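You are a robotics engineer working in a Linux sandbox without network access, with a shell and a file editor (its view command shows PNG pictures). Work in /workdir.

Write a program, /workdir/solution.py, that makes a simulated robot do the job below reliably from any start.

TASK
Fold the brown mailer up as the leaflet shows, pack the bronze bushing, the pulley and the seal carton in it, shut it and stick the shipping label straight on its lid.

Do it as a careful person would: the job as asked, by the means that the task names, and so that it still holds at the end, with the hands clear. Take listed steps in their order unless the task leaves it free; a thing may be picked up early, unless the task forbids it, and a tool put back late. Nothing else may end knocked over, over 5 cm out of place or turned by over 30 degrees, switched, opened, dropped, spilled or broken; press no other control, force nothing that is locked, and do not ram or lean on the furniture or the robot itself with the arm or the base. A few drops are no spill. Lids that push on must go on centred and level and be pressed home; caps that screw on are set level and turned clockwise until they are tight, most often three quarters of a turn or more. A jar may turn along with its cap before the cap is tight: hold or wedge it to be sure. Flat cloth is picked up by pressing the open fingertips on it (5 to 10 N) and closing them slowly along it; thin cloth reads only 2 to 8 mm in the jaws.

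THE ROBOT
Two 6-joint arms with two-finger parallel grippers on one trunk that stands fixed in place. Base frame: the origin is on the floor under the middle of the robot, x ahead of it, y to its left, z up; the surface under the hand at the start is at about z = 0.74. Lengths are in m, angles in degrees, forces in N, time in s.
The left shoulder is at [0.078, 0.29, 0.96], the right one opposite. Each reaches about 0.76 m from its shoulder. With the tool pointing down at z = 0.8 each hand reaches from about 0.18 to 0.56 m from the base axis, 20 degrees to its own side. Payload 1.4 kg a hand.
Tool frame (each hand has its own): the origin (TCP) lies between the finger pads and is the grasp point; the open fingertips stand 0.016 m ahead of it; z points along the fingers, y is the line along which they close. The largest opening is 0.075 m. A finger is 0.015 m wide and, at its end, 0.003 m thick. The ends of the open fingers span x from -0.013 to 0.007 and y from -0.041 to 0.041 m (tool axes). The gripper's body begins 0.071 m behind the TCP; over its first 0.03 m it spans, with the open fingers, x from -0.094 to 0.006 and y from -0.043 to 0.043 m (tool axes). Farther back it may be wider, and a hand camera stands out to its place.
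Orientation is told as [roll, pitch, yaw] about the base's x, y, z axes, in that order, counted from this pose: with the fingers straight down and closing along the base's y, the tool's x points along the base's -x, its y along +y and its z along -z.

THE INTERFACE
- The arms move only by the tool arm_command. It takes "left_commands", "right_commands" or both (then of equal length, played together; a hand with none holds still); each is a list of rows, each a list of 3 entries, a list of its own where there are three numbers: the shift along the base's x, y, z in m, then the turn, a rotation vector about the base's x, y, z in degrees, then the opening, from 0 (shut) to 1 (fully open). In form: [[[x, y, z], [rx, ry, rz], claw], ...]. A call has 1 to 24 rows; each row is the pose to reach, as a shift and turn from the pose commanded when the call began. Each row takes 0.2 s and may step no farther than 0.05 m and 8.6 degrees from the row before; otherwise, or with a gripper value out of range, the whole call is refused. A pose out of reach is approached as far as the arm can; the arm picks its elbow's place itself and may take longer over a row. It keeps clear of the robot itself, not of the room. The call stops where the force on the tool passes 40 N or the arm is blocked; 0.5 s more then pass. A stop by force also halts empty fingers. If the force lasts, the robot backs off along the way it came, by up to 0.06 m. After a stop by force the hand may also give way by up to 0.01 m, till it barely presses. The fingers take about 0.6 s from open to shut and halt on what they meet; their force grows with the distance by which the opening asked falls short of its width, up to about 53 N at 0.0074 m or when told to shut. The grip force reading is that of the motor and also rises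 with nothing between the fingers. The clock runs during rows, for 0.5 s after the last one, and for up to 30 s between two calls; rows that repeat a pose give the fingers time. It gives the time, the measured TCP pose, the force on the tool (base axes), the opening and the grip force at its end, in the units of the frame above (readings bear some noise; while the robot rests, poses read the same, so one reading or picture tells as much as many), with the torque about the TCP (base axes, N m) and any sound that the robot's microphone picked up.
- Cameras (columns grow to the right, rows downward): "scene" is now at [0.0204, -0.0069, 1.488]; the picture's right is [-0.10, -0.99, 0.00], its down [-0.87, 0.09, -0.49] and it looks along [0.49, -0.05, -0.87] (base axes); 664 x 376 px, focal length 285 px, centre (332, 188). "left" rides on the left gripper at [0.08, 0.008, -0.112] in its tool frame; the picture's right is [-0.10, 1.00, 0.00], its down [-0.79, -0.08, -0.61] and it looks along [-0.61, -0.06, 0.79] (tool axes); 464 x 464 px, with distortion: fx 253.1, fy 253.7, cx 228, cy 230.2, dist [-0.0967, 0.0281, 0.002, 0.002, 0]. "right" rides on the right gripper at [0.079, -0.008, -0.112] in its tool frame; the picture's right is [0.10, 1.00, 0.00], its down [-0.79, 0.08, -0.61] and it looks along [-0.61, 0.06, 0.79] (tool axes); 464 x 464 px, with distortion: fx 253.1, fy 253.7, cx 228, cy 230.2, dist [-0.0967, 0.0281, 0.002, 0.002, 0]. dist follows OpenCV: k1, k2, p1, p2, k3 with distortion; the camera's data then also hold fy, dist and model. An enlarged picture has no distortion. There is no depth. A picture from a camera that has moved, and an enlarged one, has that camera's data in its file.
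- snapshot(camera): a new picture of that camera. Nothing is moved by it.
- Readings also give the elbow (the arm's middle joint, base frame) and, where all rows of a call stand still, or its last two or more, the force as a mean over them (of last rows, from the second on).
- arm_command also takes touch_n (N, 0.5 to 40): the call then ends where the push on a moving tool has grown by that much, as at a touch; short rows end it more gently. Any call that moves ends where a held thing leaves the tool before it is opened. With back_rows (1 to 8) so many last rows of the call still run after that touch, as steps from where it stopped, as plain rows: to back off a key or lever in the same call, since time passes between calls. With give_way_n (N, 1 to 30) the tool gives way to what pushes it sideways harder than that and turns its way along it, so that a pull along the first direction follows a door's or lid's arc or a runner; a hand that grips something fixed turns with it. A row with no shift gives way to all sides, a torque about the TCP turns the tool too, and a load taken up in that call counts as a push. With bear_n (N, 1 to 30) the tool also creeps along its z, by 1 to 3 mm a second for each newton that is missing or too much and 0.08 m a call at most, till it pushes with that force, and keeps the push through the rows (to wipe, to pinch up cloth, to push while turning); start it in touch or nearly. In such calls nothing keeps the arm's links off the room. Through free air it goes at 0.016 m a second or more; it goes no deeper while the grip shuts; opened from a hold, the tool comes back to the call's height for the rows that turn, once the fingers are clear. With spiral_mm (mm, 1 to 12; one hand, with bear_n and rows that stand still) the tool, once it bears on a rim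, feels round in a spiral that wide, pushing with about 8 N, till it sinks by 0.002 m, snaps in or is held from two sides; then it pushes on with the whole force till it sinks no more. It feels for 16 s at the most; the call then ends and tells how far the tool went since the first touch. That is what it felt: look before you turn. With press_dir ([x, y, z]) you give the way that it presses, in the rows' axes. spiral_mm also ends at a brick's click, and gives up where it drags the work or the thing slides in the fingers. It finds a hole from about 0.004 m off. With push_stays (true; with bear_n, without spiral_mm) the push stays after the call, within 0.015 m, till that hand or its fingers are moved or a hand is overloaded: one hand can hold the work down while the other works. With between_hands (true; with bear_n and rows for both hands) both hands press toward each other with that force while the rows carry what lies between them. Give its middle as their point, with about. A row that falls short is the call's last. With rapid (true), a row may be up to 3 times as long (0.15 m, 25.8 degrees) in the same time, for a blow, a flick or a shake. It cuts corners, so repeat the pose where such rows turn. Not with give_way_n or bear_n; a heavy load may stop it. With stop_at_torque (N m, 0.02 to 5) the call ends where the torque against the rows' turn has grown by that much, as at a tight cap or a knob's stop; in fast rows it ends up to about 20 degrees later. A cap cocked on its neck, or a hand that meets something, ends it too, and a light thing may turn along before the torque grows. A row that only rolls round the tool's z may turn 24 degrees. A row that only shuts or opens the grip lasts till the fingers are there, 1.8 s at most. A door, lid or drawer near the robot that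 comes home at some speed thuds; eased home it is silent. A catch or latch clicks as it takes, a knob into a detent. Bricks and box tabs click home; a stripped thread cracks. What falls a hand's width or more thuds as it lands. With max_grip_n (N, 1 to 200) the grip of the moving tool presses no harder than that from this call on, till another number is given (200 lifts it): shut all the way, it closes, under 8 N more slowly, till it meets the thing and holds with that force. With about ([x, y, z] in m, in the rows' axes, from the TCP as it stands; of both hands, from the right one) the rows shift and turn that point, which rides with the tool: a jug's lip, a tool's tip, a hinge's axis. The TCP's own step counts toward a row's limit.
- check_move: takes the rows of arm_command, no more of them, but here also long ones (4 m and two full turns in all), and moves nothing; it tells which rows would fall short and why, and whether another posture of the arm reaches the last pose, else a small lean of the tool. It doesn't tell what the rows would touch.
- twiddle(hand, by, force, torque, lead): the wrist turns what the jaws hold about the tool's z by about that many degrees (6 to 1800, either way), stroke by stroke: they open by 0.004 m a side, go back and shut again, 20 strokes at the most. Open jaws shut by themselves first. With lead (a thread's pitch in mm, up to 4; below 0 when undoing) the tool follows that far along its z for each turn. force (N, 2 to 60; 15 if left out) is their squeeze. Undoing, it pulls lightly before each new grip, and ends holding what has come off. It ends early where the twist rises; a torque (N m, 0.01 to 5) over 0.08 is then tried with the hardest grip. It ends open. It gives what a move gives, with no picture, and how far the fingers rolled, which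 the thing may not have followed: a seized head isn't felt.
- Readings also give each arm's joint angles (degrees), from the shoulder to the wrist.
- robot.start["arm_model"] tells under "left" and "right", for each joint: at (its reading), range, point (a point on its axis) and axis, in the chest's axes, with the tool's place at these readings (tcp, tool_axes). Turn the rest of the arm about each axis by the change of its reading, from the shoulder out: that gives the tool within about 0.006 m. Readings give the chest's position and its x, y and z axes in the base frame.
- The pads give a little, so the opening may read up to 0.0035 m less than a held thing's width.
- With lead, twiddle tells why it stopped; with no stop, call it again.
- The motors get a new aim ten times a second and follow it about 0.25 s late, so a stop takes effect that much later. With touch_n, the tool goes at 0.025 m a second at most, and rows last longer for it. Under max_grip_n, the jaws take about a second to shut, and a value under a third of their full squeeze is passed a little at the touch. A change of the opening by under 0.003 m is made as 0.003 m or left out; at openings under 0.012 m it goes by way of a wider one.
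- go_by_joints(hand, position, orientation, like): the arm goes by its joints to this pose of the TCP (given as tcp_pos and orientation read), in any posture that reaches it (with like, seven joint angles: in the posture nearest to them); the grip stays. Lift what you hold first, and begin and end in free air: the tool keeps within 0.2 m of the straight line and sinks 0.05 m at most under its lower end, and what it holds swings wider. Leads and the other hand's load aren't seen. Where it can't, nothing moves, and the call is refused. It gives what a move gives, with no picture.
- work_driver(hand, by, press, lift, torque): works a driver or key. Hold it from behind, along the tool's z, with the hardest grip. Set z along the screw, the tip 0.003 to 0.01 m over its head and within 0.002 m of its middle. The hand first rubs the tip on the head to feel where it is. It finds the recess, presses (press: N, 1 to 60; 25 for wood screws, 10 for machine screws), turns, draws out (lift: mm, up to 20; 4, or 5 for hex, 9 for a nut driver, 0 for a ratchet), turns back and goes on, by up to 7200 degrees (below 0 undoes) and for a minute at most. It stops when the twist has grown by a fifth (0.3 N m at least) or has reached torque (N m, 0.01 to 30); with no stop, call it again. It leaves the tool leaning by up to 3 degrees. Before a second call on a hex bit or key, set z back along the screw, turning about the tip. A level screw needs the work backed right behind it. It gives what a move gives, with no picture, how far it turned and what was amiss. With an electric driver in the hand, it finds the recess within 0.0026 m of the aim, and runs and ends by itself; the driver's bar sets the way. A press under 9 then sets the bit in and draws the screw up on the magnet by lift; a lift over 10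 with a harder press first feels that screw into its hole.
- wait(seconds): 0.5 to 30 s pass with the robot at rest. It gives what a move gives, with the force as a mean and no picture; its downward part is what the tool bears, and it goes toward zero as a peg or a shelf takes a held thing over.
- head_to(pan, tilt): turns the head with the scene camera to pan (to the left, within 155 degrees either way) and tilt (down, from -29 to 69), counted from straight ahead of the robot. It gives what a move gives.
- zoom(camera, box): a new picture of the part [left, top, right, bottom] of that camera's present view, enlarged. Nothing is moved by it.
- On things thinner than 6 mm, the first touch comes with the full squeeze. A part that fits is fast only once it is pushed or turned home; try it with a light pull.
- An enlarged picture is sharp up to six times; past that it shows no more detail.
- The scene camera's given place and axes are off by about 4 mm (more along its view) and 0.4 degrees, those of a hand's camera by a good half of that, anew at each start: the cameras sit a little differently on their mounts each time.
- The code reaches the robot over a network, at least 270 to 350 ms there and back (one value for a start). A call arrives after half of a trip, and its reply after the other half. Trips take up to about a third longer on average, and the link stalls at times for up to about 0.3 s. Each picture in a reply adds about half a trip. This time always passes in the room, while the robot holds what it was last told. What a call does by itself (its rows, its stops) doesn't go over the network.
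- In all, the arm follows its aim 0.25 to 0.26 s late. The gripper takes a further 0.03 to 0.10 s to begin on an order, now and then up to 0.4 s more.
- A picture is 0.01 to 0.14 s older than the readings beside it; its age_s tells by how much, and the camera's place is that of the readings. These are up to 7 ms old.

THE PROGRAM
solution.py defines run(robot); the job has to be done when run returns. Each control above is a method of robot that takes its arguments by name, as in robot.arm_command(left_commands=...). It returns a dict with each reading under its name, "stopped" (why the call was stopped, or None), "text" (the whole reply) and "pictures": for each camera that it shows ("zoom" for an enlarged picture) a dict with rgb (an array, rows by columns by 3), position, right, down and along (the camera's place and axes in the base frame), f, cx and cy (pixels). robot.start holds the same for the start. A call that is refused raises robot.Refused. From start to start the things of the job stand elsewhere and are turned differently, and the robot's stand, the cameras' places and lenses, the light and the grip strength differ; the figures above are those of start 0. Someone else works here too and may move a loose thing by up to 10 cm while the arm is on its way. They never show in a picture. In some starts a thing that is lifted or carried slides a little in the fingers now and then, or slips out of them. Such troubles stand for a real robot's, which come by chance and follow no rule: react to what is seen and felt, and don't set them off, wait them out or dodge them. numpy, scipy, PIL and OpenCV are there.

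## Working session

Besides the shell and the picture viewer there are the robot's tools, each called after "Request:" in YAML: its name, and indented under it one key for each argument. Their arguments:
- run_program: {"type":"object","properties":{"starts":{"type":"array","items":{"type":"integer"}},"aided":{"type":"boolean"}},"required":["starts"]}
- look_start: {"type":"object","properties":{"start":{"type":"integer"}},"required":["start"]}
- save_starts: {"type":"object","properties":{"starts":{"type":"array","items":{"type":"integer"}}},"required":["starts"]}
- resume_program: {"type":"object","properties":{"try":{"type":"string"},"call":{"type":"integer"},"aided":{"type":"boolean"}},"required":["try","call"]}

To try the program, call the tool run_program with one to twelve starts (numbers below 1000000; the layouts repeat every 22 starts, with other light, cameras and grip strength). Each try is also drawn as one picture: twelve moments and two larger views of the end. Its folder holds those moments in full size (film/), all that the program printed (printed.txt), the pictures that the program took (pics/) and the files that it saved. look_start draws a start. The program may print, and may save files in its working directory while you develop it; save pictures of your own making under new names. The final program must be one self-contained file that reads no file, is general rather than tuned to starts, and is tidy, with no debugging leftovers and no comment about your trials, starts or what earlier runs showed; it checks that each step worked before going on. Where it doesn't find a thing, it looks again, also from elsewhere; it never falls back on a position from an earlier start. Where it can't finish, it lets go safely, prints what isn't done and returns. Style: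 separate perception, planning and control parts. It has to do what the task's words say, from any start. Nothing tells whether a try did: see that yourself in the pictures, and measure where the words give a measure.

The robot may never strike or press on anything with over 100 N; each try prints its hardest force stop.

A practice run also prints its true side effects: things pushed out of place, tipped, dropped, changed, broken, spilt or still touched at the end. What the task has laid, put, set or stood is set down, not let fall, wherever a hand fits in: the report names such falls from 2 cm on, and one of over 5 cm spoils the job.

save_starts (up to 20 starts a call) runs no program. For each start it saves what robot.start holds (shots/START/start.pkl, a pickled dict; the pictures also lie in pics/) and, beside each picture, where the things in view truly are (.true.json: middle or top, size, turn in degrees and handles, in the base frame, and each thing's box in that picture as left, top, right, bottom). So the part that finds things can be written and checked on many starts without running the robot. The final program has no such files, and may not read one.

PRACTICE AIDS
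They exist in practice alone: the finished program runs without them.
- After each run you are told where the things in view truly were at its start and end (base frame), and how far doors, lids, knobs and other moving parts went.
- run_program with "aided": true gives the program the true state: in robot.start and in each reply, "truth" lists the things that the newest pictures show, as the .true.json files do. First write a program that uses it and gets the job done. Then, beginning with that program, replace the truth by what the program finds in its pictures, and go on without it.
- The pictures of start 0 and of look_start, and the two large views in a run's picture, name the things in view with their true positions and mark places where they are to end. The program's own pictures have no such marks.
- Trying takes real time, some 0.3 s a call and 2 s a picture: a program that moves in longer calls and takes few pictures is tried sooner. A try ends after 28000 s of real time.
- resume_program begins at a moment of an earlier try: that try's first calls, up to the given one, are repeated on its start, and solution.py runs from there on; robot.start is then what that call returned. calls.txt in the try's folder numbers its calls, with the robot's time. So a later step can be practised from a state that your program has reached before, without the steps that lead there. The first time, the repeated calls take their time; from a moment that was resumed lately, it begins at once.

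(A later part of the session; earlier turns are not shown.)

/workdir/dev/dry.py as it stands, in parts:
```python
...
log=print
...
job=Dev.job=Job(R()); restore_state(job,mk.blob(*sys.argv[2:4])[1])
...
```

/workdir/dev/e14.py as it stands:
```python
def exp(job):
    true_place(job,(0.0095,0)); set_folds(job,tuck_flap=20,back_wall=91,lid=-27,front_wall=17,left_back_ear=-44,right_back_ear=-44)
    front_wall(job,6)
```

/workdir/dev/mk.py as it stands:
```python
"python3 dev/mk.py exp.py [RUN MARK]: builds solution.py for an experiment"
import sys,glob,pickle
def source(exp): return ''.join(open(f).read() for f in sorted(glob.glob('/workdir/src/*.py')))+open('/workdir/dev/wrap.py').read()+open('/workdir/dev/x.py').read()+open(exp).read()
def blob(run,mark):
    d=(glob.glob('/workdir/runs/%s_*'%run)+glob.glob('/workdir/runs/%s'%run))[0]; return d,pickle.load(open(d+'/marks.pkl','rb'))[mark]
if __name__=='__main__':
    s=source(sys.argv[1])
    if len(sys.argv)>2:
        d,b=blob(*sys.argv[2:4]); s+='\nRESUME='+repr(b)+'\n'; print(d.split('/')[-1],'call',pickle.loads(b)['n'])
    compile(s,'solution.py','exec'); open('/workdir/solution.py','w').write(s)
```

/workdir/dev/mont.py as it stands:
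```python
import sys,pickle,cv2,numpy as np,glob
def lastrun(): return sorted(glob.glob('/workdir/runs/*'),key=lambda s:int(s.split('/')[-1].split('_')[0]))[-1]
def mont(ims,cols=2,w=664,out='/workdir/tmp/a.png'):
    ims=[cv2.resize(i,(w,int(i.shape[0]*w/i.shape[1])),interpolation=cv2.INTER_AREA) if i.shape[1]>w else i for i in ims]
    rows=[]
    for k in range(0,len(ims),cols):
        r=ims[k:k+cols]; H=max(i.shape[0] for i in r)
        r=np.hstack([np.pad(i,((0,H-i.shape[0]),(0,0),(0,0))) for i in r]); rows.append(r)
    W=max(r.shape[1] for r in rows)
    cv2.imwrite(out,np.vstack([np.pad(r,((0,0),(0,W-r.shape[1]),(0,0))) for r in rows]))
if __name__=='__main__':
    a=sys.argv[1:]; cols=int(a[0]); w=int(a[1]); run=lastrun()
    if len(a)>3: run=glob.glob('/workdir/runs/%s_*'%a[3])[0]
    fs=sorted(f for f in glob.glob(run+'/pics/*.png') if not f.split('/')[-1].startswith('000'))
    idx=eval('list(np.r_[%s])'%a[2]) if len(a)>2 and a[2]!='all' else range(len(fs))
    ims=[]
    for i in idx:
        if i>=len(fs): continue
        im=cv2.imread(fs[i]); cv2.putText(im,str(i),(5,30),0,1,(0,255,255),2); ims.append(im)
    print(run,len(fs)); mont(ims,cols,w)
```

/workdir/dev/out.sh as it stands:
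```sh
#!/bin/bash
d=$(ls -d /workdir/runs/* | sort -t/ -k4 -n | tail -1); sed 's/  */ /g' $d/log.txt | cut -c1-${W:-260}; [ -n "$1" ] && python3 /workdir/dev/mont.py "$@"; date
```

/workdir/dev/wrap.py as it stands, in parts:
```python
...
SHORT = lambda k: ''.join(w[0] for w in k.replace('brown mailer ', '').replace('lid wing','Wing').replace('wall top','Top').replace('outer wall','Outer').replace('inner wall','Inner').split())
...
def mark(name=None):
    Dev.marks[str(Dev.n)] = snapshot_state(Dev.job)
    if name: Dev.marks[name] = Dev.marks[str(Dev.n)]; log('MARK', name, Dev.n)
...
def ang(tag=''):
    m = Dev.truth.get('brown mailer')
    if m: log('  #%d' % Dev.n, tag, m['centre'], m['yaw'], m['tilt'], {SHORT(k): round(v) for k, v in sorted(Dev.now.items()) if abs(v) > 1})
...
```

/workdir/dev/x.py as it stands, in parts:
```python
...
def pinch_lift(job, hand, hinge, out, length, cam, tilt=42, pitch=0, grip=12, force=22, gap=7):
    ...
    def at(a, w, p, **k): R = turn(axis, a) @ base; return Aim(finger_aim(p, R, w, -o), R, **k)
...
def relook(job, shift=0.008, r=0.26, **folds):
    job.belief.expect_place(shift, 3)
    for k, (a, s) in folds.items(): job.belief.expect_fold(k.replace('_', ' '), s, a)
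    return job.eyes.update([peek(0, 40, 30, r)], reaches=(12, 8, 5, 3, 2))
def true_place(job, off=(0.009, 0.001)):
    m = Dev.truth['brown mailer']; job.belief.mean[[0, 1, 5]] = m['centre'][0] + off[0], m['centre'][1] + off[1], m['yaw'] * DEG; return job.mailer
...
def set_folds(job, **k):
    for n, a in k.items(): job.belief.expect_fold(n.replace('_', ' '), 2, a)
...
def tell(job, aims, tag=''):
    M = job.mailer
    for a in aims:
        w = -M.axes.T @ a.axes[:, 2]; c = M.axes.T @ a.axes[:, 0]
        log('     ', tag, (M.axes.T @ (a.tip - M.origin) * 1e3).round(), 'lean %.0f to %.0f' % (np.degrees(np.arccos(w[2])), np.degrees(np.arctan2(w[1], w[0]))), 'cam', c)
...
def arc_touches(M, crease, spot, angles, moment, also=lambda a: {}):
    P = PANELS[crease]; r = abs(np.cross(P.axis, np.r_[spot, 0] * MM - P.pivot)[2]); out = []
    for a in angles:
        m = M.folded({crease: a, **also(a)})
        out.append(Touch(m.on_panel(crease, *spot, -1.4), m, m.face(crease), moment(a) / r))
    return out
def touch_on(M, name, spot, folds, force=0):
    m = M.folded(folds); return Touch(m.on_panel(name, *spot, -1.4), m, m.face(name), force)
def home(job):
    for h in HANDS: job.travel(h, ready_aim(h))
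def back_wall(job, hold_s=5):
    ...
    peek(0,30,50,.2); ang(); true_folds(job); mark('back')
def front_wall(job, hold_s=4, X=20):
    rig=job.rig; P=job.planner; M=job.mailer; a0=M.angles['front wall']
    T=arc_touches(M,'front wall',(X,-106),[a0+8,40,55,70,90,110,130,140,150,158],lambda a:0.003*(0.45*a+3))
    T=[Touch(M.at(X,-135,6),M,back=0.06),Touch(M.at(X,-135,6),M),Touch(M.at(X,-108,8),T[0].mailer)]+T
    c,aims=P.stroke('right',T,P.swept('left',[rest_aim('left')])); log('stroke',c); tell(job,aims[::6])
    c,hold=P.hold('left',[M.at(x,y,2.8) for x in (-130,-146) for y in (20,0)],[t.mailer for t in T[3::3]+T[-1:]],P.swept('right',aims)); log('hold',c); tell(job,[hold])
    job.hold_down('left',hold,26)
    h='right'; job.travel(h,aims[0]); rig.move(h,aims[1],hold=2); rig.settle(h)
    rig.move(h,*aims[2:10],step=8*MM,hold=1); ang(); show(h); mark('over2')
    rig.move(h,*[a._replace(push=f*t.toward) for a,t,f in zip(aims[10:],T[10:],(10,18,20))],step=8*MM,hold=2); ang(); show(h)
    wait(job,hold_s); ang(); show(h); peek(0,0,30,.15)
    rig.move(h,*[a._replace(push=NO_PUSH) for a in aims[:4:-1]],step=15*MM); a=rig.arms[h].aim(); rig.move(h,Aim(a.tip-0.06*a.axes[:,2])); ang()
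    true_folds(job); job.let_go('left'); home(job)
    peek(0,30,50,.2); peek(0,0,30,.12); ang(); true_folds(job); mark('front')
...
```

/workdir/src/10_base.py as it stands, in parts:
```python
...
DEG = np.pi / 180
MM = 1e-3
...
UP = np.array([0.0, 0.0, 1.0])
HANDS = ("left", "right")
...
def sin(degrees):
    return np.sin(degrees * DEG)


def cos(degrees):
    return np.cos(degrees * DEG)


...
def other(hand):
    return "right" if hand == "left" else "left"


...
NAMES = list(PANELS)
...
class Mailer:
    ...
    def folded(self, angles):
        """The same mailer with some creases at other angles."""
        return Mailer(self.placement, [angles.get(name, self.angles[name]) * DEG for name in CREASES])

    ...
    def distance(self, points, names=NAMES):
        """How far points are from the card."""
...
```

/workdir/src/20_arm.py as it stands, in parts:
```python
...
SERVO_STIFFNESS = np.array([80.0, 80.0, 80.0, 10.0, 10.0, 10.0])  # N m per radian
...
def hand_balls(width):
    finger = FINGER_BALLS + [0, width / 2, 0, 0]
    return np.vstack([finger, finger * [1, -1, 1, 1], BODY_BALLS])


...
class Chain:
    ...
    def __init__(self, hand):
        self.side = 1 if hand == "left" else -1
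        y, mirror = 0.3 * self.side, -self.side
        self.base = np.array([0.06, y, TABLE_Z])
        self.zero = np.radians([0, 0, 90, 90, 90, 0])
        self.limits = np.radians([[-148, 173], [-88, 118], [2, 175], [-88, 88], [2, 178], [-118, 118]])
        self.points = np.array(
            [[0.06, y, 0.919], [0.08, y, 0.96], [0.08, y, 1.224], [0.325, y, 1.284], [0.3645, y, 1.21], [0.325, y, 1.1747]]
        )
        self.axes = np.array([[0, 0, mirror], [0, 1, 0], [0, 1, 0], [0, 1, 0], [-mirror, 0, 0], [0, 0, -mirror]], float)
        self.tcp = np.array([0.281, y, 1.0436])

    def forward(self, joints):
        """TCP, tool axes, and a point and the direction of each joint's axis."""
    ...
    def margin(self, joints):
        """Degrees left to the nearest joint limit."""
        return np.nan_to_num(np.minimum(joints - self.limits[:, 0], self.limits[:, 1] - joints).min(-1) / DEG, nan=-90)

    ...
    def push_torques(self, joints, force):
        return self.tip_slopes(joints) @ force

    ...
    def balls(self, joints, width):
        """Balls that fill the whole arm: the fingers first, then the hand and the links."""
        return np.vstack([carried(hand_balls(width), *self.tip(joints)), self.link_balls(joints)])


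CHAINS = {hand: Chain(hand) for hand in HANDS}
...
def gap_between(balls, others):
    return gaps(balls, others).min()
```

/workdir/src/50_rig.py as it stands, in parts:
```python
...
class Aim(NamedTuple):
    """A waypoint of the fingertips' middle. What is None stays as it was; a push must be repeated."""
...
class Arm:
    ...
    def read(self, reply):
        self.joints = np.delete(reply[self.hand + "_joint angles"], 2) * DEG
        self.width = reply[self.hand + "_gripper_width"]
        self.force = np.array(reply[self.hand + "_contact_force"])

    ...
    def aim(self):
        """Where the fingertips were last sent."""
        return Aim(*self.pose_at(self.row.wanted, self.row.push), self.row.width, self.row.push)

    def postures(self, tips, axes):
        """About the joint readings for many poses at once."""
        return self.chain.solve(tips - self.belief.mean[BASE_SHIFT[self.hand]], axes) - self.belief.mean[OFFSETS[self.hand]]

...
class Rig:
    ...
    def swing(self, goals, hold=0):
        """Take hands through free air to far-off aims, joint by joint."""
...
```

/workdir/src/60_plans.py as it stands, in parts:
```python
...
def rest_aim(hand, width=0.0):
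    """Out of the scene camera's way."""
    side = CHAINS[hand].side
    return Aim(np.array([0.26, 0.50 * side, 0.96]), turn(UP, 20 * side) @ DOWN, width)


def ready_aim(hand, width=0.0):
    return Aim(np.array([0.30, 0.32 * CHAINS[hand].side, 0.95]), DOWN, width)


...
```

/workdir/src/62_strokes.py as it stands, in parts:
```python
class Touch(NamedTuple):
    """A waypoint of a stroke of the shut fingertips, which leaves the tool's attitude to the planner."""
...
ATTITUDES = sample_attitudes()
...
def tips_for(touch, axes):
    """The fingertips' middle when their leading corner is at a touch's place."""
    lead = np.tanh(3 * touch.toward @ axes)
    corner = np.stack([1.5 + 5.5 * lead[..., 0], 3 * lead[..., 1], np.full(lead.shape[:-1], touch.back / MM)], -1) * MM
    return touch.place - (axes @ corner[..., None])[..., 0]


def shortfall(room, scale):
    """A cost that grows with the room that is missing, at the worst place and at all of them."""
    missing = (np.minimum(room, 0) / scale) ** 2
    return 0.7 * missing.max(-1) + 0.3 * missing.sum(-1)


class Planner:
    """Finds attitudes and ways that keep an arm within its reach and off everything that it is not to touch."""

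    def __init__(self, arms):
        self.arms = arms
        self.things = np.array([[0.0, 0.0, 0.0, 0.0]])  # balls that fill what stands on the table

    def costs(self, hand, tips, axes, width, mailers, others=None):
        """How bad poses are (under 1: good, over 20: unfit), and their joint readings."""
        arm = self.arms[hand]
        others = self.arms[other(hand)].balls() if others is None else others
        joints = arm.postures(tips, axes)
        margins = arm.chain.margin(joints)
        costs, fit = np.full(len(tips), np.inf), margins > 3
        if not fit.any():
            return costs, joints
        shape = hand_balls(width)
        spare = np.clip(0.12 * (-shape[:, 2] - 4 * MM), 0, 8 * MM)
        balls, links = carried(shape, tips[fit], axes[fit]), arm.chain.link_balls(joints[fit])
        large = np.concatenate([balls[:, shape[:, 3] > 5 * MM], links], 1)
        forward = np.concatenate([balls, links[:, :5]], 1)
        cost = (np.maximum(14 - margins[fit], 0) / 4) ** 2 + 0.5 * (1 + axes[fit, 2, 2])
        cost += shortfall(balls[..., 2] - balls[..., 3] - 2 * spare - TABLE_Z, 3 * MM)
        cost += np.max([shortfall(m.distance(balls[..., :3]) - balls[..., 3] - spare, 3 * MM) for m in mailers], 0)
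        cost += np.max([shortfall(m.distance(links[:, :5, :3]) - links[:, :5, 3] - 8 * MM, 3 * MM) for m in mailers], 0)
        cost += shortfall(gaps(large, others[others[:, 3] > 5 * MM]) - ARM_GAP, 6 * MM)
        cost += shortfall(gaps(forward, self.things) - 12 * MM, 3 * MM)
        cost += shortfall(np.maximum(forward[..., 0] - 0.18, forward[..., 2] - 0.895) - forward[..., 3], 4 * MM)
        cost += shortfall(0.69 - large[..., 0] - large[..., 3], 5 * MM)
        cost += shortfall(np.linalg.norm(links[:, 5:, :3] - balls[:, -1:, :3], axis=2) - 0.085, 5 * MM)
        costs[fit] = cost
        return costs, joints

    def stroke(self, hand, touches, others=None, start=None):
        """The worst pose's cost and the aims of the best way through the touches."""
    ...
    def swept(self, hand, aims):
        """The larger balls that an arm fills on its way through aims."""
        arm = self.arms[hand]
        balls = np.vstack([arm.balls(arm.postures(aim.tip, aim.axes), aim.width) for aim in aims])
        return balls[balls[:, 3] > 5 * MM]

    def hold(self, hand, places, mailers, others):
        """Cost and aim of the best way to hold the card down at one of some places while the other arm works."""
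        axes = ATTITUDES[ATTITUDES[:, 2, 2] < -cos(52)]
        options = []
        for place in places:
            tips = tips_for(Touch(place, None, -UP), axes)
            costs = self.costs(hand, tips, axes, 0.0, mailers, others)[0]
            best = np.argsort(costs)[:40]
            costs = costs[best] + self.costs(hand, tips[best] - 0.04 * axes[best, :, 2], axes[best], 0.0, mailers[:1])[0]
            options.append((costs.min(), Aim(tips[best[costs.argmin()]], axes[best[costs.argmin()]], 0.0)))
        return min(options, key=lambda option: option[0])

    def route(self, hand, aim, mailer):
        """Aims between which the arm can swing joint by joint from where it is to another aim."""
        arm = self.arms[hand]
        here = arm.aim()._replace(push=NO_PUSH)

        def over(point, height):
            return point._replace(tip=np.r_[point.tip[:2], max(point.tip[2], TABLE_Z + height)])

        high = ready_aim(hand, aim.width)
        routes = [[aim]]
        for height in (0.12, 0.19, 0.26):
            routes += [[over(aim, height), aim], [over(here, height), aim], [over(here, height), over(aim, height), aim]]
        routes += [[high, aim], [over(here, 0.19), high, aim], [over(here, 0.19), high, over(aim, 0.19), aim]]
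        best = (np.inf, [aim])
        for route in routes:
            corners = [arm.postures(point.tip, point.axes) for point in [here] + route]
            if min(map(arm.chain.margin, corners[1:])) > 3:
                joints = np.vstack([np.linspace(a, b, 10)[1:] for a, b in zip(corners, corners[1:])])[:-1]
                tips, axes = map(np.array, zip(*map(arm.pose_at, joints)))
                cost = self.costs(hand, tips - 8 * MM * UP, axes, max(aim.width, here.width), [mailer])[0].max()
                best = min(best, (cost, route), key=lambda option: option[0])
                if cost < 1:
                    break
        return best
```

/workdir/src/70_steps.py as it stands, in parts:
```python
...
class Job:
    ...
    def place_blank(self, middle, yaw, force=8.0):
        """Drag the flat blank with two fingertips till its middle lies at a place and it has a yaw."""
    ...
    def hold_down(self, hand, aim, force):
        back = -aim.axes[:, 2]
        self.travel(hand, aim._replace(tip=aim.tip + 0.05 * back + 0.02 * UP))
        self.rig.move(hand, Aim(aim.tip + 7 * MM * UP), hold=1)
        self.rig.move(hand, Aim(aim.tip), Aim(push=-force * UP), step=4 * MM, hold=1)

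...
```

View /workdir/runs/040_start5/film.png

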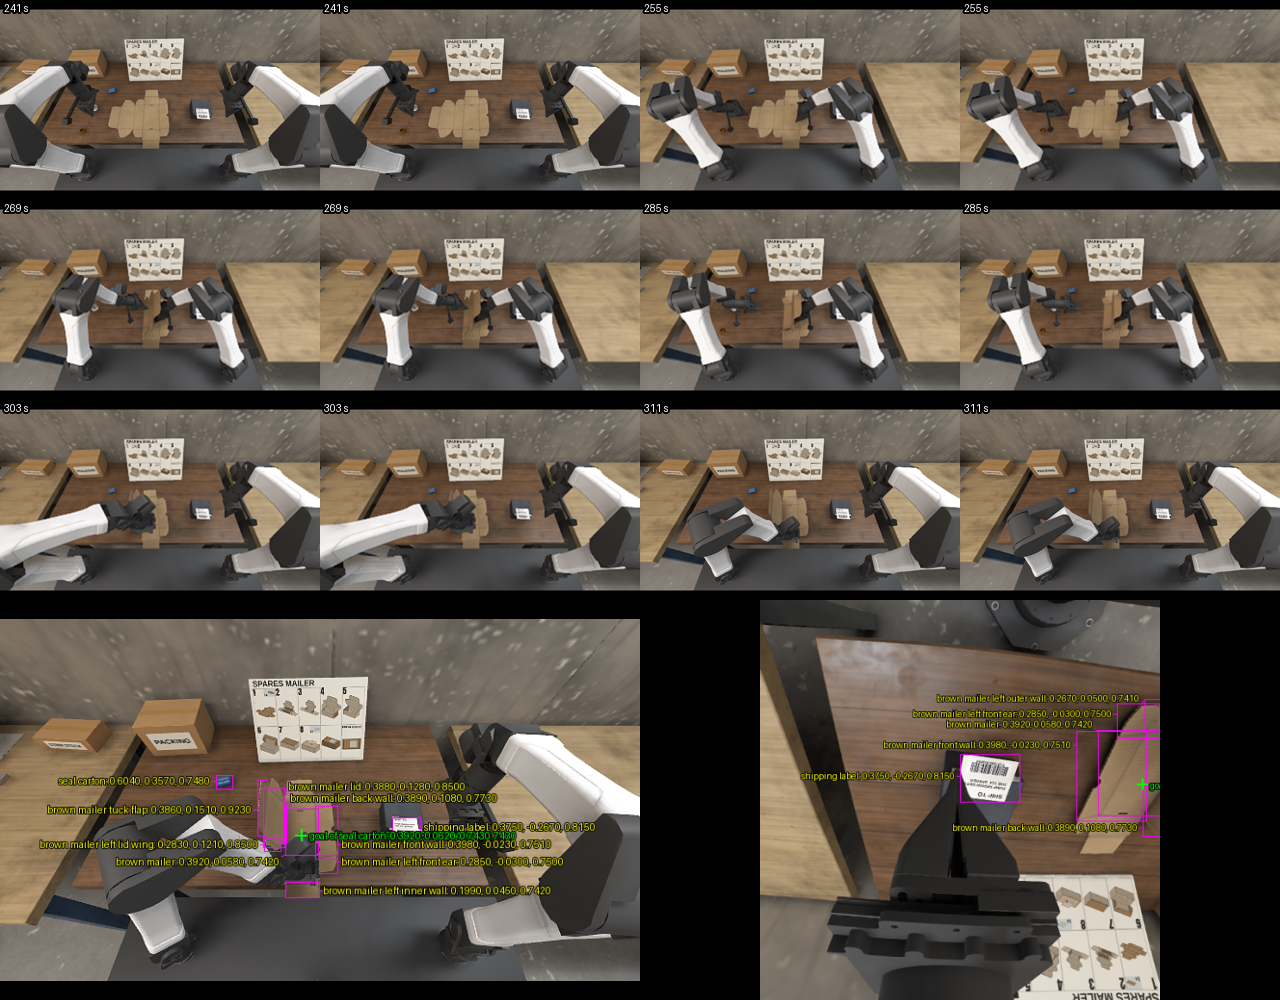

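```bash
cd /workdir && python3 - <<'E'
s=open('src/62_strokes.py').read()
old=s[s.index("    def hold(self"):s.index("    def route(self")]
new='''    def hold(self, hand, places, force, mailers, others):
        """Cost and aim of the best way to hold the card down at one of some places while the other arm works."""
        axes, chain = ATTITUDES[ATTITUDES[:, 2, 2] < -cos(52)], CHAINS[hand]
        options = []
        for place in places:
            tips = tips_for(Touch(place, None, -UP), axes)
            costs, joints = self.costs(hand, tips, axes, 0.0, mailers, others)
            best = np.argsort(costs)[:min(80, np.isfinite(costs).sum())]
            costs = costs[best] + self.costs(hand, tips[best] - 0.04 * axes[best, :, 2], axes[best], 0.0, mailers[:1])[0]
            for cost, index in zip(costs, best):
                bend = chain.push_torques(joints[index], -force * UP) / SERVO_STIFFNESS
                commanded = chain.balls(joints[index] + bend, 0.0)
                cost += (np.linalg.norm(bend) / (12 * DEG)) ** 2 + shortfall(room_to_body(commanded) + 10 * MM, 3 * MM)
                options.append((cost, Aim(tips[index], axes[index], 0.0)))
        return min(options, key=lambda option: option[0], default=(np.inf, None))

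'''
s=s.replace(old,new)
s=s.replace("cost += shortfall(np.maximum(forward[..., 0] - 0.18, forward[..., 2] - 0.895) - forward[..., 3], 4 * MM)","cost += shortfall(room_to_body(forward), 4 * MM)")
s=s.replace('''class Planner:''','''def room_to_body(balls):
    """How far balls keep from the plate on which the arms stand."""
    return np.maximum(balls[..., 0] - 0.18, balls[..., 2] - 0.895) - balls[..., 3]


class Planner:''')
s=s.replace("commanded = chain.balls(joints[index] + bend, 0.0)","commanded = chain.balls(joints[index] + bend, 0.0)[:-12]")
open('src/62_strokes.py','w').write(s)
s=open('dev/x.py').read()
s=s.replace("for x in (-130,-146) for y in (20,0)],","for x in (-110,-125,-146) for y in (20,0)],24,").replace("job.hold_down('left',hold,26)","job.hold_down('left',hold,24)")
open('dev/x.py','w').write(s)
E
python3 dev/dry.py dev/e14.py 036 back; python3 dev/mk.py dev/e14.py 036 back
```

```text
stroke 1.158812815754237
       [  29. -156.   62.] lean 21 to -69 cam [-0.7  0.6  0.3]
       [ 23. -77.  48.] lean 31 to -82 cam [-0.7  0.5  0.4]
       [20. -1. 24.] lean 31 to -82 cam [-0.7  0.5  0.4]
hold 0.7997684334862887
       [-145.   17.    3.] lean 6 to 134 cam [-0.2  1.  -0.1]
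    route left 2 0.0
    route right 1 0.0
   ! 119 ['right'] 21 rows gap 36 margin 40 low 30 [array([28.2, 55.9, 74.9, 42. , 59.2, 67. ])]
   ! 120 ['right'] 6 rows gap 36 margin 46 low 41 [array([30.7, 59.7, 73.2, 39.2, 60. , 69.7])]
   ! 121 ['right'] 15 rows gap 36 margin 44 low 42 [array([20.1, 52.5, 81.5, 43.7, 58.2, 57.8])]
    route left 2 0.0
    route right 1 0.1
ok 126
036_start5 call 112
```

Request:
resume_program:
  try: "036_start5"
  call: 112
  aided: true

```text
start 5: the program ran to its end; ended at 349 s after 19 calls; force stops 0; side effects: none; picture: runs/041_start5/film.png
truly, at the start (base frame, m): brown mailer middle [0.353, 0.16, 0.741], turned -91.0 degrees; bronze bushing middle [0.293, 0.471, 0.749], turned 61.0 degrees; brown mailer inside top [0.357, 0.16, 0.743], turned -91.0 degrees; pulley middle [0.457, 0.446, 0.748], turned 45.0 degrees; seal carton middle [0.604, 0.357, 0.748], turned 109.0 degrees; shipping label middle [0.375, -0.267, 0.815], turned -94.0 degrees; label feeder middle [0.423, -0.27, 0.777], turned -94.0 degrees; brown mailer left front ear middle [0.274, 0.275, 0.741], turned to -0.0 degrees (shut 90.0, open 0.0); brown mailer left outer wall middle [0.356, 0.285, 0.741], turned to -0.0 degrees (shut 90.0, open 0.0); brown mailer left wall top middle [0.357, 0.32, 0.741], turned to -0.0 degrees (shut 90.0, open 0.0); brown mailer left inner wall middle [0.358, 0.354, 0.741], turned to -0.0 degrees (shut 90.0, open 0.0); brown mailer front wall middle [0.27, 0.162, 0.741], turned to 0.0 degrees (shut 90.0, open 0.0); brown mailer left back ear middle [0.437, 0.271, 0.741], turned to 0.0 degrees (shut 90.0, open 0.0); brown mailer back wall middle [0.436, 0.158, 0.741], turned to -0.0 degrees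 (shut 90.0, open 0.0); brown mailer right front ear middle [0.269, 0.05, 0.741], turned to -0.0 degrees (shut 90.0, open 0.0); brown mailer left lid wing middle [0.52, 0.261, 0.741], turned to 0.0 degrees (shut 90.0, open 0.0)
truly, at the end (base frame, m): brown mailer middle [0.394, 0.116, 0.742], turned 13.0 degrees; bronze bushing middle [0.293, 0.471, 0.749], turned 61.0 degrees; brown mailer inside top [0.393, 0.12, 0.743], turned 13.0 degrees; pulley middle [0.457, 0.446, 0.748], turned 45.0 degrees; seal carton middle [0.604, 0.357, 0.748], turned 109.0 degrees; shipping label middle [0.375, -0.267, 0.815], turned -94.0 degrees; brown mailer tuck flap middle [0.367, 0.236, 0.913], turned to 20.0 degrees (shut 90.0, open 0.0); brown mailer left lid wing middle [0.272, 0.179, 0.845], turned to 0.1 degrees (shut 90.0, open 0.0); brown mailer lid middle [0.375, 0.202, 0.845], turned to -27.2 degrees (shut 90.0, open 0.0); label feeder middle [0.423, -0.27, 0.777], turned -94.0 degrees; brown mailer right lid wing middle [0.477, 0.225, 0.845], turned to 0.1 degrees (shut 90.0, open 0.0); brown mailer left back ear middle [0.275, 0.162, 0.769], turned to -43.4 degrees (shut 90.0, open 0.0); brown mailer back wall middle [0.382, 0.17, 0.773], turned to 82.6 degrees (shut 90.0, open 0.0); brown mailer right back ear middle [0.482, 0.208, 0.769], turned to -43.4 degrees (shut 90.0, open 0.0); brown mailer left outer wall middle [0.272, 0.089, 0.742], turned to -0.0 degrees (shut 90.0, open 0.0); brown mailer left wall top middle [0.238, 0.081, 0.742], turned to 1.1 degrees (shut 90.0, open 0.0)
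truly, parts that move: brown mailer left front ear turns from 90 (shut) to 0 (open) degrees: -0 at the start, -0.7 to 1 on the way, 1 at the end; brown mailer left outer wall turns from 90 (shut) to 0 (open) degrees: -0 at the start, -0.1 to 0.1 on the way, -0 at the end; brown mailer left wall top turns from 90 (shut) to 0 (open) degrees: -0 at the start, -0 to 2.2 on the way, 1.1 at the end; brown mailer left inner wall turns from 90 (shut) to 0 (open) degrees: -0 at the start, -0 to -0 on the way, 0 at the end; brown mailer front wall turns from 90 (shut) to 0 (open) degrees: 0 at the start, 0 to 65.6 on the way, 35.2 at the end; brown mailer left back ear turns from 90 (shut) to 0 (open) degrees: 0 at the start, -43.4 to 0 on the way, -43.4 at the end; brown mailer back wall turns from 90 (shut) to 0 (open) degrees: -0 at the start, -0 to 92.3 on the way, 82.6 at the end; brown mailer right front ear turns from 90 (shut) to 0 (open) degrees: -0 at the start, -0 to 0.1 on the way, 0.1 at the end
```

```bash
cd /workdir && dev/out.sh 3 520 0-2
```

```text
stroke 1.158812815754237
 [ 29. -156. 62.] lean 21 to -69 cam [-0.7 0.6 0.3]
 [ 23. -77. 48.] lean 31 to -82 cam [-0.7 0.5 0.4]
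 [20. -1. 24.] lean 31 to -82 cam [-0.7 0.5 0.4]
hold 0.7997684334862887
 [-145. 17. 3.] lean 6 to 134 cam [-0.2 1. -0.1]
 route left 2 0.0
 route right 1 0.0
 #120 [0.396, 0.096, 0.742] 17.0 0 {'bw': 91, 'fw': 66, 'lbe': -43}
 r tip [ 34.5 -31.3 33.4] lag [-12.9 9.9 8.2] F [-0.3 -5.7 1.9] w 0.0
MARK over2 120
 #121 [0.396, 0.104, 0.742] 20.0 0 {'bw': 90, 'fw': 65, 'lbe': -43}
 r tip [ 23.8 -15.7 4.4] lag [-4.1 14.7 19.2] F [-2.1 -9.3 17.4] w 0.0
 #122 [0.396, 0.105, 0.742] 20.0 0 {'bw': 90, 'fw': 65, 'lbe': -43}
 r tip [ 23.9 -15.9 3.8] lag [-4.2 14.9 19.8] F [ -2.3 -10.3 16.8] w 0.0
 #125 [0.396, 0.105, 0.742] 20.0 0 {'bw': 90, 'fw': 35, 'lbe': -43, 'lT': 2, 'l': -27}
 route left 2 0.0
 route right 1 0.1
 #131 [0.394, 0.116, 0.742] 13.0 0 {'bw': 83, 'lbe': -43, 'lT': 1, 'l': -27, 'rbe': -43, 'tf': 20}
MARK front 131
calls 131 real 48 s
/workdir/runs/041_start5 4
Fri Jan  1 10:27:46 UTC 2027
```

View /workdir/tmp/a.png

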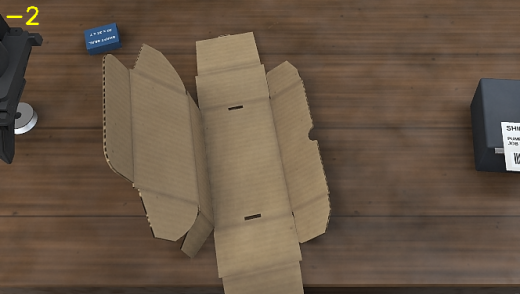

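```bash
cd /workdir && cat > dev/e15.py <<'E'
def exp(job):
    import time
    rig=job.rig; P=job.planner
    for x0 in (.40,.43):
      for lid in (-27,-45):
        true_place(job,(0.0095,0)); job.belief.mean[0]=x0; set_folds(job,tuck_flap=20,back_wall=91,lid=lid,front_wall=17,left_back_ear=-44,right_back_ear=-44)
        M=job.mailer
        for X in (30,55):
            t=time.time()
            T=arc_touches(M,'front wall',(X,-106),[25,55,90,110,130,145,158],lambda a:0.003*(0.45*a+3),lambda a:{n:np.interp(a,[134,160],[0,-75]) for n in ('left front ear','right front ear')})
            c,aims=P.stroke('right',T,P.swept('left',[rest_aim('left')]))
            c2,hold=P.hold('left',[M.at(x,y,2.8) for x in (-75,-55,-35) for y in (22,30,38)],18,[t.mailer for t in T],P.swept('right',aims))
            c3,aims=P.stroke('right',T,P.swept('left',[hold]))
            log(x0,lid,X,round(c,1),round(c2,1),round(c3,1),round(time.time()-t)); tell(job,[hold,aims[-1]])
E
python3 dev/dry.py dev/e15.py 036 back
```

```text
0.4 -27 30 1.1 20.9 1.1 7
       [-54.  36.   5.] lean 46 to 116 cam [-0.9 -0.5  0.1]
       [32. -2. 24.] lean 35 to -114 cam [-0.6  0.8  0.3]
0.4 -27 55 1.1 14.2 1.1 6
       [-72.  26.   6.] lean 36 to 161 cam [-0.1  0.9 -0.3]
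       [57. -2. 24.] lean 35 to -114 cam [-0.6  0.8  0.3]
0.4 -45 30 1.1 20.6 1.2 6
       [-73.  30.   3.] lean 13 to -174 cam [0.8 0.5 0.2]
       [30. -1. 24.] lean 31 to -82 cam [-0.5  0.7  0.5]
0.4 -45 55 1.1 9.6 1.1 6
       [-73.  30.   3.] lean 13 to -174 cam [0.8 0.5 0.2]
       [57. -2. 24.] lean 35 to -114 cam [-0.6  0.8  0.3]
0.43 -27 30 1.1 16.5 1.1 6
       [-73.  26.   5.] lean 36 to 161 cam [ 0.1  1.  -0.2]
       [32. -2. 24.] lean 35 to -114 cam [-0.6  0.8  0.3]
0.43 -27 55 1.1 14.0 1.1 6
       [-72.  26.   6.] lean 36 to 161 cam [-0.1  0.9 -0.3]
       [57. -2. 24.] lean 35 to -114 cam [-0.6  0.8  0.3]
0.43 -45 30 1.1 4.3 1.1 6
       [-72.  30.   4.] lean 27 to 173 cam [0.8 0.5 0.4]
       [32. -2. 24.] lean 35 to -114 cam [-0.6  0.8  0.3]
0.43 -45 55 1.1 4.3 1.1 6
       [-72.  30.   4.] lean 27 to 173 cam [0.8 0.5 0.4]
       [57. -2. 24.] lean 35 to -114 cam [-0.6  0.8  0.3]
ok 112
```

```bash
cd /workdir && cat >> dev/x.py <<'E'
def why(job, hand, aim, mailers, others=None):
    "what limits a pose"
    arm=job.rig.arms[hand]; q=arm.postures(aim.tip,aim.axes); B=arm.balls(q,aim.width or 0.0); n=len(hand_balls(0)); far=B[B[:,3]>2.5*MM]
    d={}
    for name in NAMES:
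        v=min((m.distance(far[:n,:3],[name])-far[:n,3]).min() for m in mailers)
        if v<0.008: d[SHORT(name)]=round(v*1e3)
    o=job.rig.arms[other(hand)].balls() if others is None else others
    log('      why',d,'margin %.0f'%arm.chain.margin(q),'body %.0f'%(room_to_body(B[:n+5]).min()*1e3),'arm %.0f'%(gap_between(B,o)*1e3),'table %.0f'%((far[:,2]-far[:,3]).min()*1e3-740),(q/DEG).round())
E
cat > dev/e15.py <<'E'
def exp(job):
    import time
    rig=job.rig; P=job.planner
    for x0,y0,yaw in ((.40,.05,5),(.43,.05,5),(.41,.03,-15),(.41,.02,-30),(.40,.02,-90)):
        true_place(job,(0.0095,0)); job.belief.mean[[0,1,5]]=x0,y0,yaw*DEG; set_folds(job,tuck_flap=20,back_wall=0,lid=0,front_wall=17,left_back_ear=0,right_back_ear=0)
        M=job.mailer; X=20
        T=[Touch(M.at(X,292,6),M,back=0.06),Touch(M.at(X,292,6),M),Touch(M.at(X,260,6),M.folded({'back wall':3}))]
        T+=[touch_on(M,'tuck flap',(X,250),{'back wall':a,'lid':.45*a},0.3) for a in (20,)]
        T+=arc_touches(M,'back wall',(X,106),[55,110,158],lambda a:0.003*(0.45*a+3),lambda a:{'lid':min(0,90-a),'tuck flap':np.interp(a,[70,90],[20,0])})
        c,aims=P.stroke('left',T,P.swept('right',[rest_aim('right')])); log('back',x0,y0,yaw,round(c,1))
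        set_folds(job,tuck_flap=20,back_wall=91,lid=-35,front_wall=17,left_back_ear=-44,right_back_ear=-44)
        M=job.mailer
        for X in (30,):
            T=arc_touches(M,'front wall',(X,-106),[25,55,90,110,130,145,158],lambda a:0.003*(0.45*a+3),lambda a:{n:np.interp(a,[134,160],[0,-75]) for n in ('left front ear','right front ear')})
            c,aims=P.stroke('right',T,P.swept('left',[rest_aim('left')]))
            c2,hold=P.hold('left',[M.at(x,y,2.8) for x in (-80,-65,-45) for y in (22,30,38)],16,[t.mailer for t in T],P.swept('right',aims))
            log('  ',round(c,1),round(c2,1)); tell(job,[hold]); why(job,'left',hold,[t.mailer for t in T],P.swept('right',aims))
E
python3 dev/dry.py dev/e15.py 036 back
```

```text
back 0.4 0.05 5 0.3
   1.1 15.7
       [-77.  39.   4.] lean 22 to -155 cam [0.8 0.5 0.4]
      why {'b': 1, 'fw': 5, 'bw': 2, 'lfe': 1, 'lbe': 3, 'lO': 2, 'lW': 4} margin 34 body 6 arm 29 table 4 [ 59.  38. 121.  25. 114. -84.]
back 0.43 0.05 5 0.4
   1.1 3.6
       [-77.  30.   4.] lean 27 to 172 cam [0.8 0.5 0.4]
      why {'b': 1, 'bw': 5, 'l': 1, 'tf': 5, 'lfe': 8, 'lbe': 5, 'lO': 1, 'lW': 2} margin 26 body 16 arm 56 table 3 [ 55.  34. 131.   2. 112. -92.]
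back 0.41 0.03 -15 0.4
   1.5 9.1
       [-78.  17.   6.] lean 39 to 148 cam [ 0.1  0.9 -0.3]
      why {'b': 2, 'fw': -2, 'bw': 8, 'lfe': -1, 'lO': 4, 'lW': 3} margin 27 body 17 arm 49 table 4 [ 46.  28. 148. -30.  90. -61.]
back 0.41 0.02 -30 0.7
   1.6 5.1
       [-78.  34.   5.] lean 39 to 163 cam [ 0.1  1.  -0.1]
      why {'b': 1, 'fw': 4, 'bw': 3, 'lfe': 2, 'lbe': 4, 'lO': 3, 'lW': 6} margin 25 body 12 arm 74 table 4 [ 40.  30. 150. -34.  86. -84.]
back 0.4 0.02 -90 14.3
   1.4 3.1
       [-79.  32.   5.] lean 46 to -150 cam [ 0.6 -0.8  0.1]
      why {'b': -1, 'fw': 7, 'lfe': 7, 'lO': -1} margin 51 body 116 arm 33 table 2 [ 11.  44. 124. -17.  58.  58.]
ok 112
```

```bash
cd /workdir && nproc && sed -i 's/for x0,y0,yaw in .*/for x0,y0,yaw in [(x,y,w) for w in (-45,-60,-75) for x,y in ((.37,.02),(.40,.02),(.40,.08))]:/' dev/e15.py && sed -i "s/log('back',x0,y0,yaw,round(c,1))/log('back',x0,y0,yaw,round(c,1),[round(job.rig.arms['left'].chain.margin(job.rig.arms['left'].postures(a.tip,a.axes))) for a in aims]); tell(job,aims[1::3])/" dev/e15.py && python3 dev/dry.py dev/e15.py 036 back
```

```text
2
back 0.37 0.02 -45 9.2 [34, 38, 42, 29, 14, 21, 31]
       [ 21. 292.   6.] lean 22 to -105 cam [-1.  -0.1 -0.2]
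       [21. 87. 46.] lean 17 to -72 cam [-1.   0.1  0.1]
   1.6 13.3
       [-79.  17.   6.] lean 42 to 145 cam [ 0.2  0.9 -0.3]
      why {'b': 2, 'fw': -3, 'lfe': -2, 'lO': 4, 'lW': 3} margin 12 body 22 arm 45 table 5 [  29.   26.  151.  -22.   60. -106.]
back 0.4 0.02 -45 10.3 [47, 42, 36, 24, 19, 27, 35]
       [ 21. 293.   6.] lean 46 to 165 cam [-0.4 -0.9 -0.1]
       [24. 89. 44.] lean 72 to 135 cam [-0.7 -0.6 -0.3]
   1.5 2.3
       [-75.  22.   8.] lean 50 to -175 cam [-0.6  0.2 -0.7]
      why {'b': 1, 'fw': 1, 'lfe': 3, 'lO': 3} margin 24 body 8 arm 54 table 4 [ 35.  30. 151. -47.  87. -16.]
back 0.4 0.08 -45 9.2 [32, 34, 40, 29, 21, 12, 24]
       [ 21. 292.   6.] lean 22 to -105 cam [-1.  -0.1 -0.2]
       [21. 87. 46.] lean 17 to -72 cam [-1.   0.1  0.1]
   1.5 2.9
       [-75.  37.   7.] lean 43 to -162 cam [-0.7  0.5 -0.5]
      why {'b': 2, 'fw': 1, 'lfe': 1, 'lO': 4} margin 21 body 17 arm 39 table 5 [ 31.  27. 154. -39.  93. -41.]
back 0.37 0.02 -60 10.1 [46, 36, 48, 41, 34, 21, 33]
       [ 21. 292.   6.] lean 33 to -102 cam [-0.9 -0.3 -0.3]
       [22. 87. 46.] lean 13 to -110 cam [-1.  -0.1 -0.1]
   1.6 4.9
       [-79.  31.   5.] lean 50 to -160 cam [ 0.4 -0.9  0.1]
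      why {'b': -1, 'bw': 7, 'lbe': 7, 'lO': -1} margin 19 body 3 arm 73 table 2 [ 19.  42. 156. -61.  75.  81.]
back 0.4 0.02 -60 10.5 [41, 37, 41, 39, 33, 25, 22]
       [ 21. 292.   7.] lean 31 to -155 cam [-0.9  0.3 -0.4]
       [19. 88. 46.] lean 13 to -110 cam [-0.9  0.5  0. ]
   1.5 2.3
       [-79.  23.   5.] lean 50 to -160 cam [ 0.4 -0.9  0.1]
      why {'b': -1, 'fw': 2, 'lfe': 4, 'lO': -1} margin 25 body 26 arm 71 table 2 [ 18.  42. 150. -55.  74.  80.]
back 0.4 0.08 -60 10.5 [66, 52, 49, 43, 31, 13, 26]
       [ 21. 292.   7.] lean 36 to -135 cam [-0.9 -0.  -0.5]
       [19. 87. 45.] lean 6 to -163 cam [-1.   0.2 -0.1]
   1.5 2.0
       [-79.  23.   5.] lean 50 to -160 cam [ 0.4 -0.9  0.1]
      why {'b': -1, 'fw': 2, 'lfe': 4, 'lO': 0} margin 23 body 28 arm 71 table 2 [  5.  40. 152. -52.  65.  70.]
back 0.37 0.02 -75 9.6 [44, 32, 29, 30, 25, 20, 14]
       [ 21. 292.   6.] lean 31 to -140 cam [-0.9  0.3 -0.3]
       [21. 87. 45.] lean 6 to -148 cam [-1.  -0.  -0.1]
   1.3 2.4
       [-79.  40.   5.] lean 50 to -145 cam [ 0.6 -0.8  0.1]
      why {'b': -1, 'bw': 6, 'lfe': 8, 'lbe': 6, 'lO': -1} margin 26 body 33 arm 54 table 2 [ 16.  42. 149. -54.  73.  79.]
back 0.4 0.02 -75 12.4 [45, 42, 39, 43, 23, 22, 21]
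       [ 21. 292.   7.] lean 43 to -132 cam [-0.9  0.1 -0.5]
       [22. 87. 46.] lean 13 to -95 cam [-1. -0. -0.]
   1.5 3.0
       [-80.  26.   6.] lean 50 to -145 cam [ 0.4 -0.9 -0.2]
      why {'b': -1, 'fw': 0, 'lfe': 1, 'lO': 1, 'lW': 6} margin 31 body 56 arm 54 table 2 [ 17.  39. 144. -46.  73.  62.]
back 0.4 0.08 -75 9.6 [34, 37, 30, 33, 27, 20, 13]
       [ 21. 292.   6.] lean 36 to -120 cam [-0.9  0.  -0.3]
       [21. 87. 45.] lean 6 to -148 cam [-1.  -0.  -0.1]
   1.5 2.7
       [-80.  26.   6.] lean 50 to -145 cam [ 0.4 -0.9 -0.2]
      why {'b': 0, 'fw': -1, 'lfe': 0, 'lO': 2, 'lW': 6} margin 29 body 57 arm 53 table 3 [  5.  38. 146. -43.  65.  52.]
ok 112
```

```bash
cd /workdir && cat dev/e10.py dev/e9.py | cut -c1-200 | head -40; python3 - <<'E'
s=open('dev/x.py').read()
s=s.replace("[M.at(x,y,2.8) for x in (-110,-125,-146) for y in (20,0)],24,[t.mailer for t in T[3::3]+T[-1:]]","[M.at(x,y,2.8) for x in (-78,-62) for y in (22,30,37)],18,[t.mailer for t in T[5:]]").replace("job.hold_down('left',hold,24)","why(job,'left',hold,[t.mailer for t in T],P.swept('right',aims)); job.hold_down('left',hold,18)")
s=s.replace("def front_wall(job, hold_s=4, X=20):","def front_wall(job, hold_s=4, X=25):")
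s=s.replace("[a0+8,40,55,70,90,110,130,140,150,158],lambda a:0.003*(0.45*a+3))","[a0+8,40,55,70,90,110,130,140,150,158],lambda a:0.003*(0.45*a+3),lambda a:{n:np.interp(a,[134,160],[0,-75]) for n in ('left front ear','right front ear')})")
open('dev/x.py','w').write(s)
E
cat > dev/e16.py <<'E'
def look(job,**k):
    job.rig.swing({h:rest_aim(h) for h in HANDS}) if False else None
    relook(job,**k); ang()
def exp(job):
    rig=job.rig
    if 'DRY' in globals(): job.belief.mean[[0,1,5]]=.42,.03,-25*DEG; rig.swing({h:ready_aim(h) for h in HANDS})
    else: job.place_blank(np.array([.42,.03])+.035*np.array([sin(25),cos(25)]),-25); ang(); mark('placed')
    pinch_lift(job,'left',(0,214.2),(0,1),57.6,(-1,0)); home(job); look(job,tuck_flap=(20,5))
    pinch_lift(job,'right',(30,-51.7),(0,-1),62.9,(-1,0)); home(job); look(job,front_wall=(17,5)); mark('pinched')
    back_wall(job)
    if 'DRY' in globals(): set_folds(job,back_wall=90,lid=-27,left_back_ear=-44,right_back_ear=-44)
    look(job,shift=.012); mark('back2')
    front_wall(job,6)
    look(job); mark('front2')
E
python3 dev/dry.py dev/e16.py 025 cal; python3 dev/mk.py dev/e16.py 025 cal
```

```text
def exp(job):
    rig=job.rig; P=job.planner; true_things(job)
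    pinch_lift(job,'left',(-40,-51.7),(0,-1),62.9,(-1,0)); set_folds(job,front_wall=20)
    job.travel('left',ready_aim('left')); relook(job,front_wall=(20,6)); M=job.mailer; mark('pinched')
    a0=M.angles['front wall']; t0=time.time()
    angles=[a0+8,40,55,70,90,110,130,140,148]
    T=arc_touches(M,'front wall',(40,-106),angles,lambda a:0.003*(0.45*a+3))
    T=[Touch(M.at(40,-135,6),M,back=0.06),Touch(M.at(40,-135,6),M),Touch(M.at(40,-108,8),T[0].mailer)]+T
    c,aims=P.stroke('right',T,P.swept('left',[rest_aim('left')])); log('stroke',c,time.time()-t0); tell(job,aims)
    c,hold=P.hold('left',[M.at(x,30,2.8) for x in (-50,0,50)],[t.mailer for t in T[3::3]+T[-1:]],P.swept('right',aims)); log('hold',c,time.time()-t0); tell(job,[hold])
    job.hold_down('left',hold,20)
    h='right'; job.travel(h,aims[0]); rig.move(h,aims[1],hold=2); rig.settle(h); show(h)
    rig.move(h,*aims[2:6],step=8*MM,hold=1); ang(); show(h); peek(0,-50,30,.15)
    rig.move(h,*aims[6:],step=8*MM,hold=1); ang(); show(h); mark('over')
    for f in (14,20,24):
        rig.move(h,Aim(push=f*T[-1].toward),hold=2); ang(); show(h); wait(job,7); ang(); show(h)
    peek(0,-30,30,.15)
    rig.move(h,*[a._replace(push=NO_PUSH) for a in aims[:4:-1]],step=15*MM); a=rig.arms[h].aim(); rig.move(h,Aim(a.tip-0.06*a.axes[:,2])); ang()
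    true_folds(job); job.let_go('left')
    for h in HANDS: job.travel(h,ready_aim(h))
    peek(0,0,30,.2); peek(0,-50,30,.12); ang(); mark('front')
def exp(job):
    rig=job.rig; h='left'; M=job.mailer
    T=lambda e:M.tool((0,cos(e),sin(e)),(-1,0,0))
    A=lambda y,z,e,**k:Aim(M.at(0,y,z),T(e),0.0,**k)
    def arc(a,n=0,r=54): return A(51.7+r*cos(a)+4*sin(a),1.4+r*sin(a)-4*cos(a),np.interp(a,[60,160],[20,45]),push=M.way(0,-n*sin(a),n*cos(a)))
    def wait(s):
        if 'DRY' not in globals(): rig.take(rig.robot.wait(seconds=s))
    for top,f,t in ((100,3,0),(128,4,0),(128,4,20),(137,10,0),(141,18,0),(145,26,0),(145,26,20),(148,33,0)):
        rig.move(h,*[arc(a,2+a/80) for a in np.linspace(60,top,7)],hold=1); show(h)
        rig.move(h,arc(top,f),hold=2); a0=now('back wall')
        if t: wait(t)
        ang((f,t)); show(h); a1=now('back wall'); mark()
        if f==26 and t: peek(0,0,50,.15)
        rig.move(h,arc(top,2),*[arc(a) for a in np.linspace(top-10,45,8)],step=15*MM,hold=1); r0=now('back wall'); log('   max',a0,a1,'rest',r0); ang(); mark()
    peek(0,50,50,.18)
   ! 42 ['left'] 12 rows gap 487 margin 6 low 149 [array([  7.6,  68.1,  33.9,  82.4,  88.5, -16.6])]
    route left 1 0.0
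    route right 1 0.0
025_start5 call 40Traceback (most recent call last):
  File "/workdir/dev/dry.py", line 24, in <module>
    exp(job); print('ok',Dev.n)
    ~~~^^^^^
  File "solution.py", line 1463, in exp
  File "solution.py", line 1367, in pinch_lift
  File "solution.py", line 896, in move
  File "solution.py", line 891, in move_together
  File "solution.py", line 790, in line
Failure: the right hand cannot reach [ 0.4 -0.1  0.7]
```

```bash
cd /workdir && sed -i "s/pinch_lift(job,'right',(30,-51.7)/pinch_lift(job,'left',(-40,-51.7)/" dev/e16.py && python3 dev/dry.py dev/e16.py 025 cal; python3 dev/mk.py dev/e16.py 025 cal
```

```text
   ! 42 ['left'] 12 rows gap 487 margin 6 low 149 [array([  7.6,  68.1,  33.9,  82.4,  88.5, -16.6])]
    route left 1 0.0
    route right 1 0.0
    route left 1 0.0
    route right 1 0.0
stroke 1.6456335829256523
       [ -4. 316.  56.] lean 34 to 138 cam [-0.7 -0.7 -0. ]
       [ 23. 227.  92.] lean 67 to 128 cam [-0.6 -0.7  0.4]
       [25. 75. 49.] lean 63 to 107 cam [-0.9 -0.4  0.1]
       [23. 11. 39.] lean 54 to 100 cam [-0.9 -0.3  0.2]
       [21.  1. 25.] lean 54 to 100 cam [-0.9 -0.3  0.2]
    route right 1 0.1
    route left 1 0.1
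025_start5 call 40Traceback (most recent call last):
  File "/workdir/dev/dry.py", line 24, in <module>
    exp(job); print('ok',Dev.n)
    ~~~^^^^^
  File "solution.py", line 1464, in exp
  File "solution.py", line 1423, in back_wall
  File "solution.py", line 896, in move
  File "solution.py", line 891, in move_together
  File "solution.py", line 790, in line
Failure: the left hand cannot reach [0.5 0.2 0.8]
```

```bash
cd /workdir && sed -i 's/\[-88, 118\], \[2, 175\]/[-88, 118], [20, 175]/' src/20_arm.py && sed -i "s/=.42,.03,-25\*DEG/=.435,.04,-5*DEG/; s/np.array(\[.42,.03\])+.035\*np.array(\[sin(25),cos(25)\]),-25/np.array([.438,.075]),-5/" dev/e16.py && python3 dev/dry.py dev/e16.py 025 cal; python3 dev/mk.py dev/e16.py 025 cal
```

```text
    route left 1 0.0
    route right 1 0.0
   ! 51 ['left'] 13 rows gap 171 margin 3 low 149 [array([44. , 70.1, 30. , 85.3, 93.7, 39.9])]
    route left 1 0.0
    route right 1 0.0
stroke 1.7331095063578184
       [ -7. 318.  53.] lean 39 to 138 cam [-0.7 -0.7 -0.1]
       [ 23. 227.  92.] lean 61 to 120 cam [-0.6 -0.6  0.4]
       [25. 76. 50.] lean 52 to 113 cam [-0.9 -0.4  0. ]
       [25. 12. 39.] lean 52 to 113 cam [-0.9 -0.4  0. ]
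       [24.  2. 25.] lean 52 to 113 cam [-0.9 -0.4  0. ]
    route right 1 0.1
    route left 1 0.1
    route left 1 0.2
    route right 1 0.1
stroke 1.0372805777874339
       [  17. -169.   55.] lean 35 to -105 cam [-0.7  0.7  0.3]
       [ 28. -78.  48.] lean 35 to -105 cam [-0.7  0.7  0.3]
       [27. -1. 24.] lean 35 to -105 cam [-0.7  0.7  0.3]
hold 10.631893131859023
       [-75.  22.   4.] lean 27 to -178 cam [0.8 0.4 0.4]
      why {'b': 0, 'fw': 1, 'lfe': 4, 'lO': 2, 'lW': 8} margin 7 body 20 arm 37 table 3 [  53.   35.  131.   -0.  112. -111.]
    route left 2 1.0
    route right 1 0.1
   ! 80 ['right'] 6 rows gap 36 margin 31 low 40 [array([27.7, 50.2, 95.4, 10.5, 67. , 87.3])]
   ! 81 ['right'] 15 rows gap 36 margin 31 low 41 [array([ 16.8,  41.2, 106. ,  12.5,  62.1,  76.6])]
    route left 2 0.7
    route right 1 0.1
ok 86
025_start5 call 40
```

```bash
cd /workdir && sed -i "s/62.9,(-1,0))/62.9,(-1,0),pitch=8)/" dev/e16.py && python3 dev/dry.py dev/e16.py 025 cal | grep '!'; python3 dev/mk.py dev/e16.py 025 cal
```

```text
   ! 80 ['right'] 6 rows gap 36 margin 31 low 40 [array([27.7, 50.2, 95.4, 10.5, 67. , 87.3])]
   ! 81 ['right'] 15 rows gap 36 margin 31 low 41 [array([ 16.8,  41.2, 106. ,  12.5,  62.1,  76.6])]
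025_start5 call 40
```

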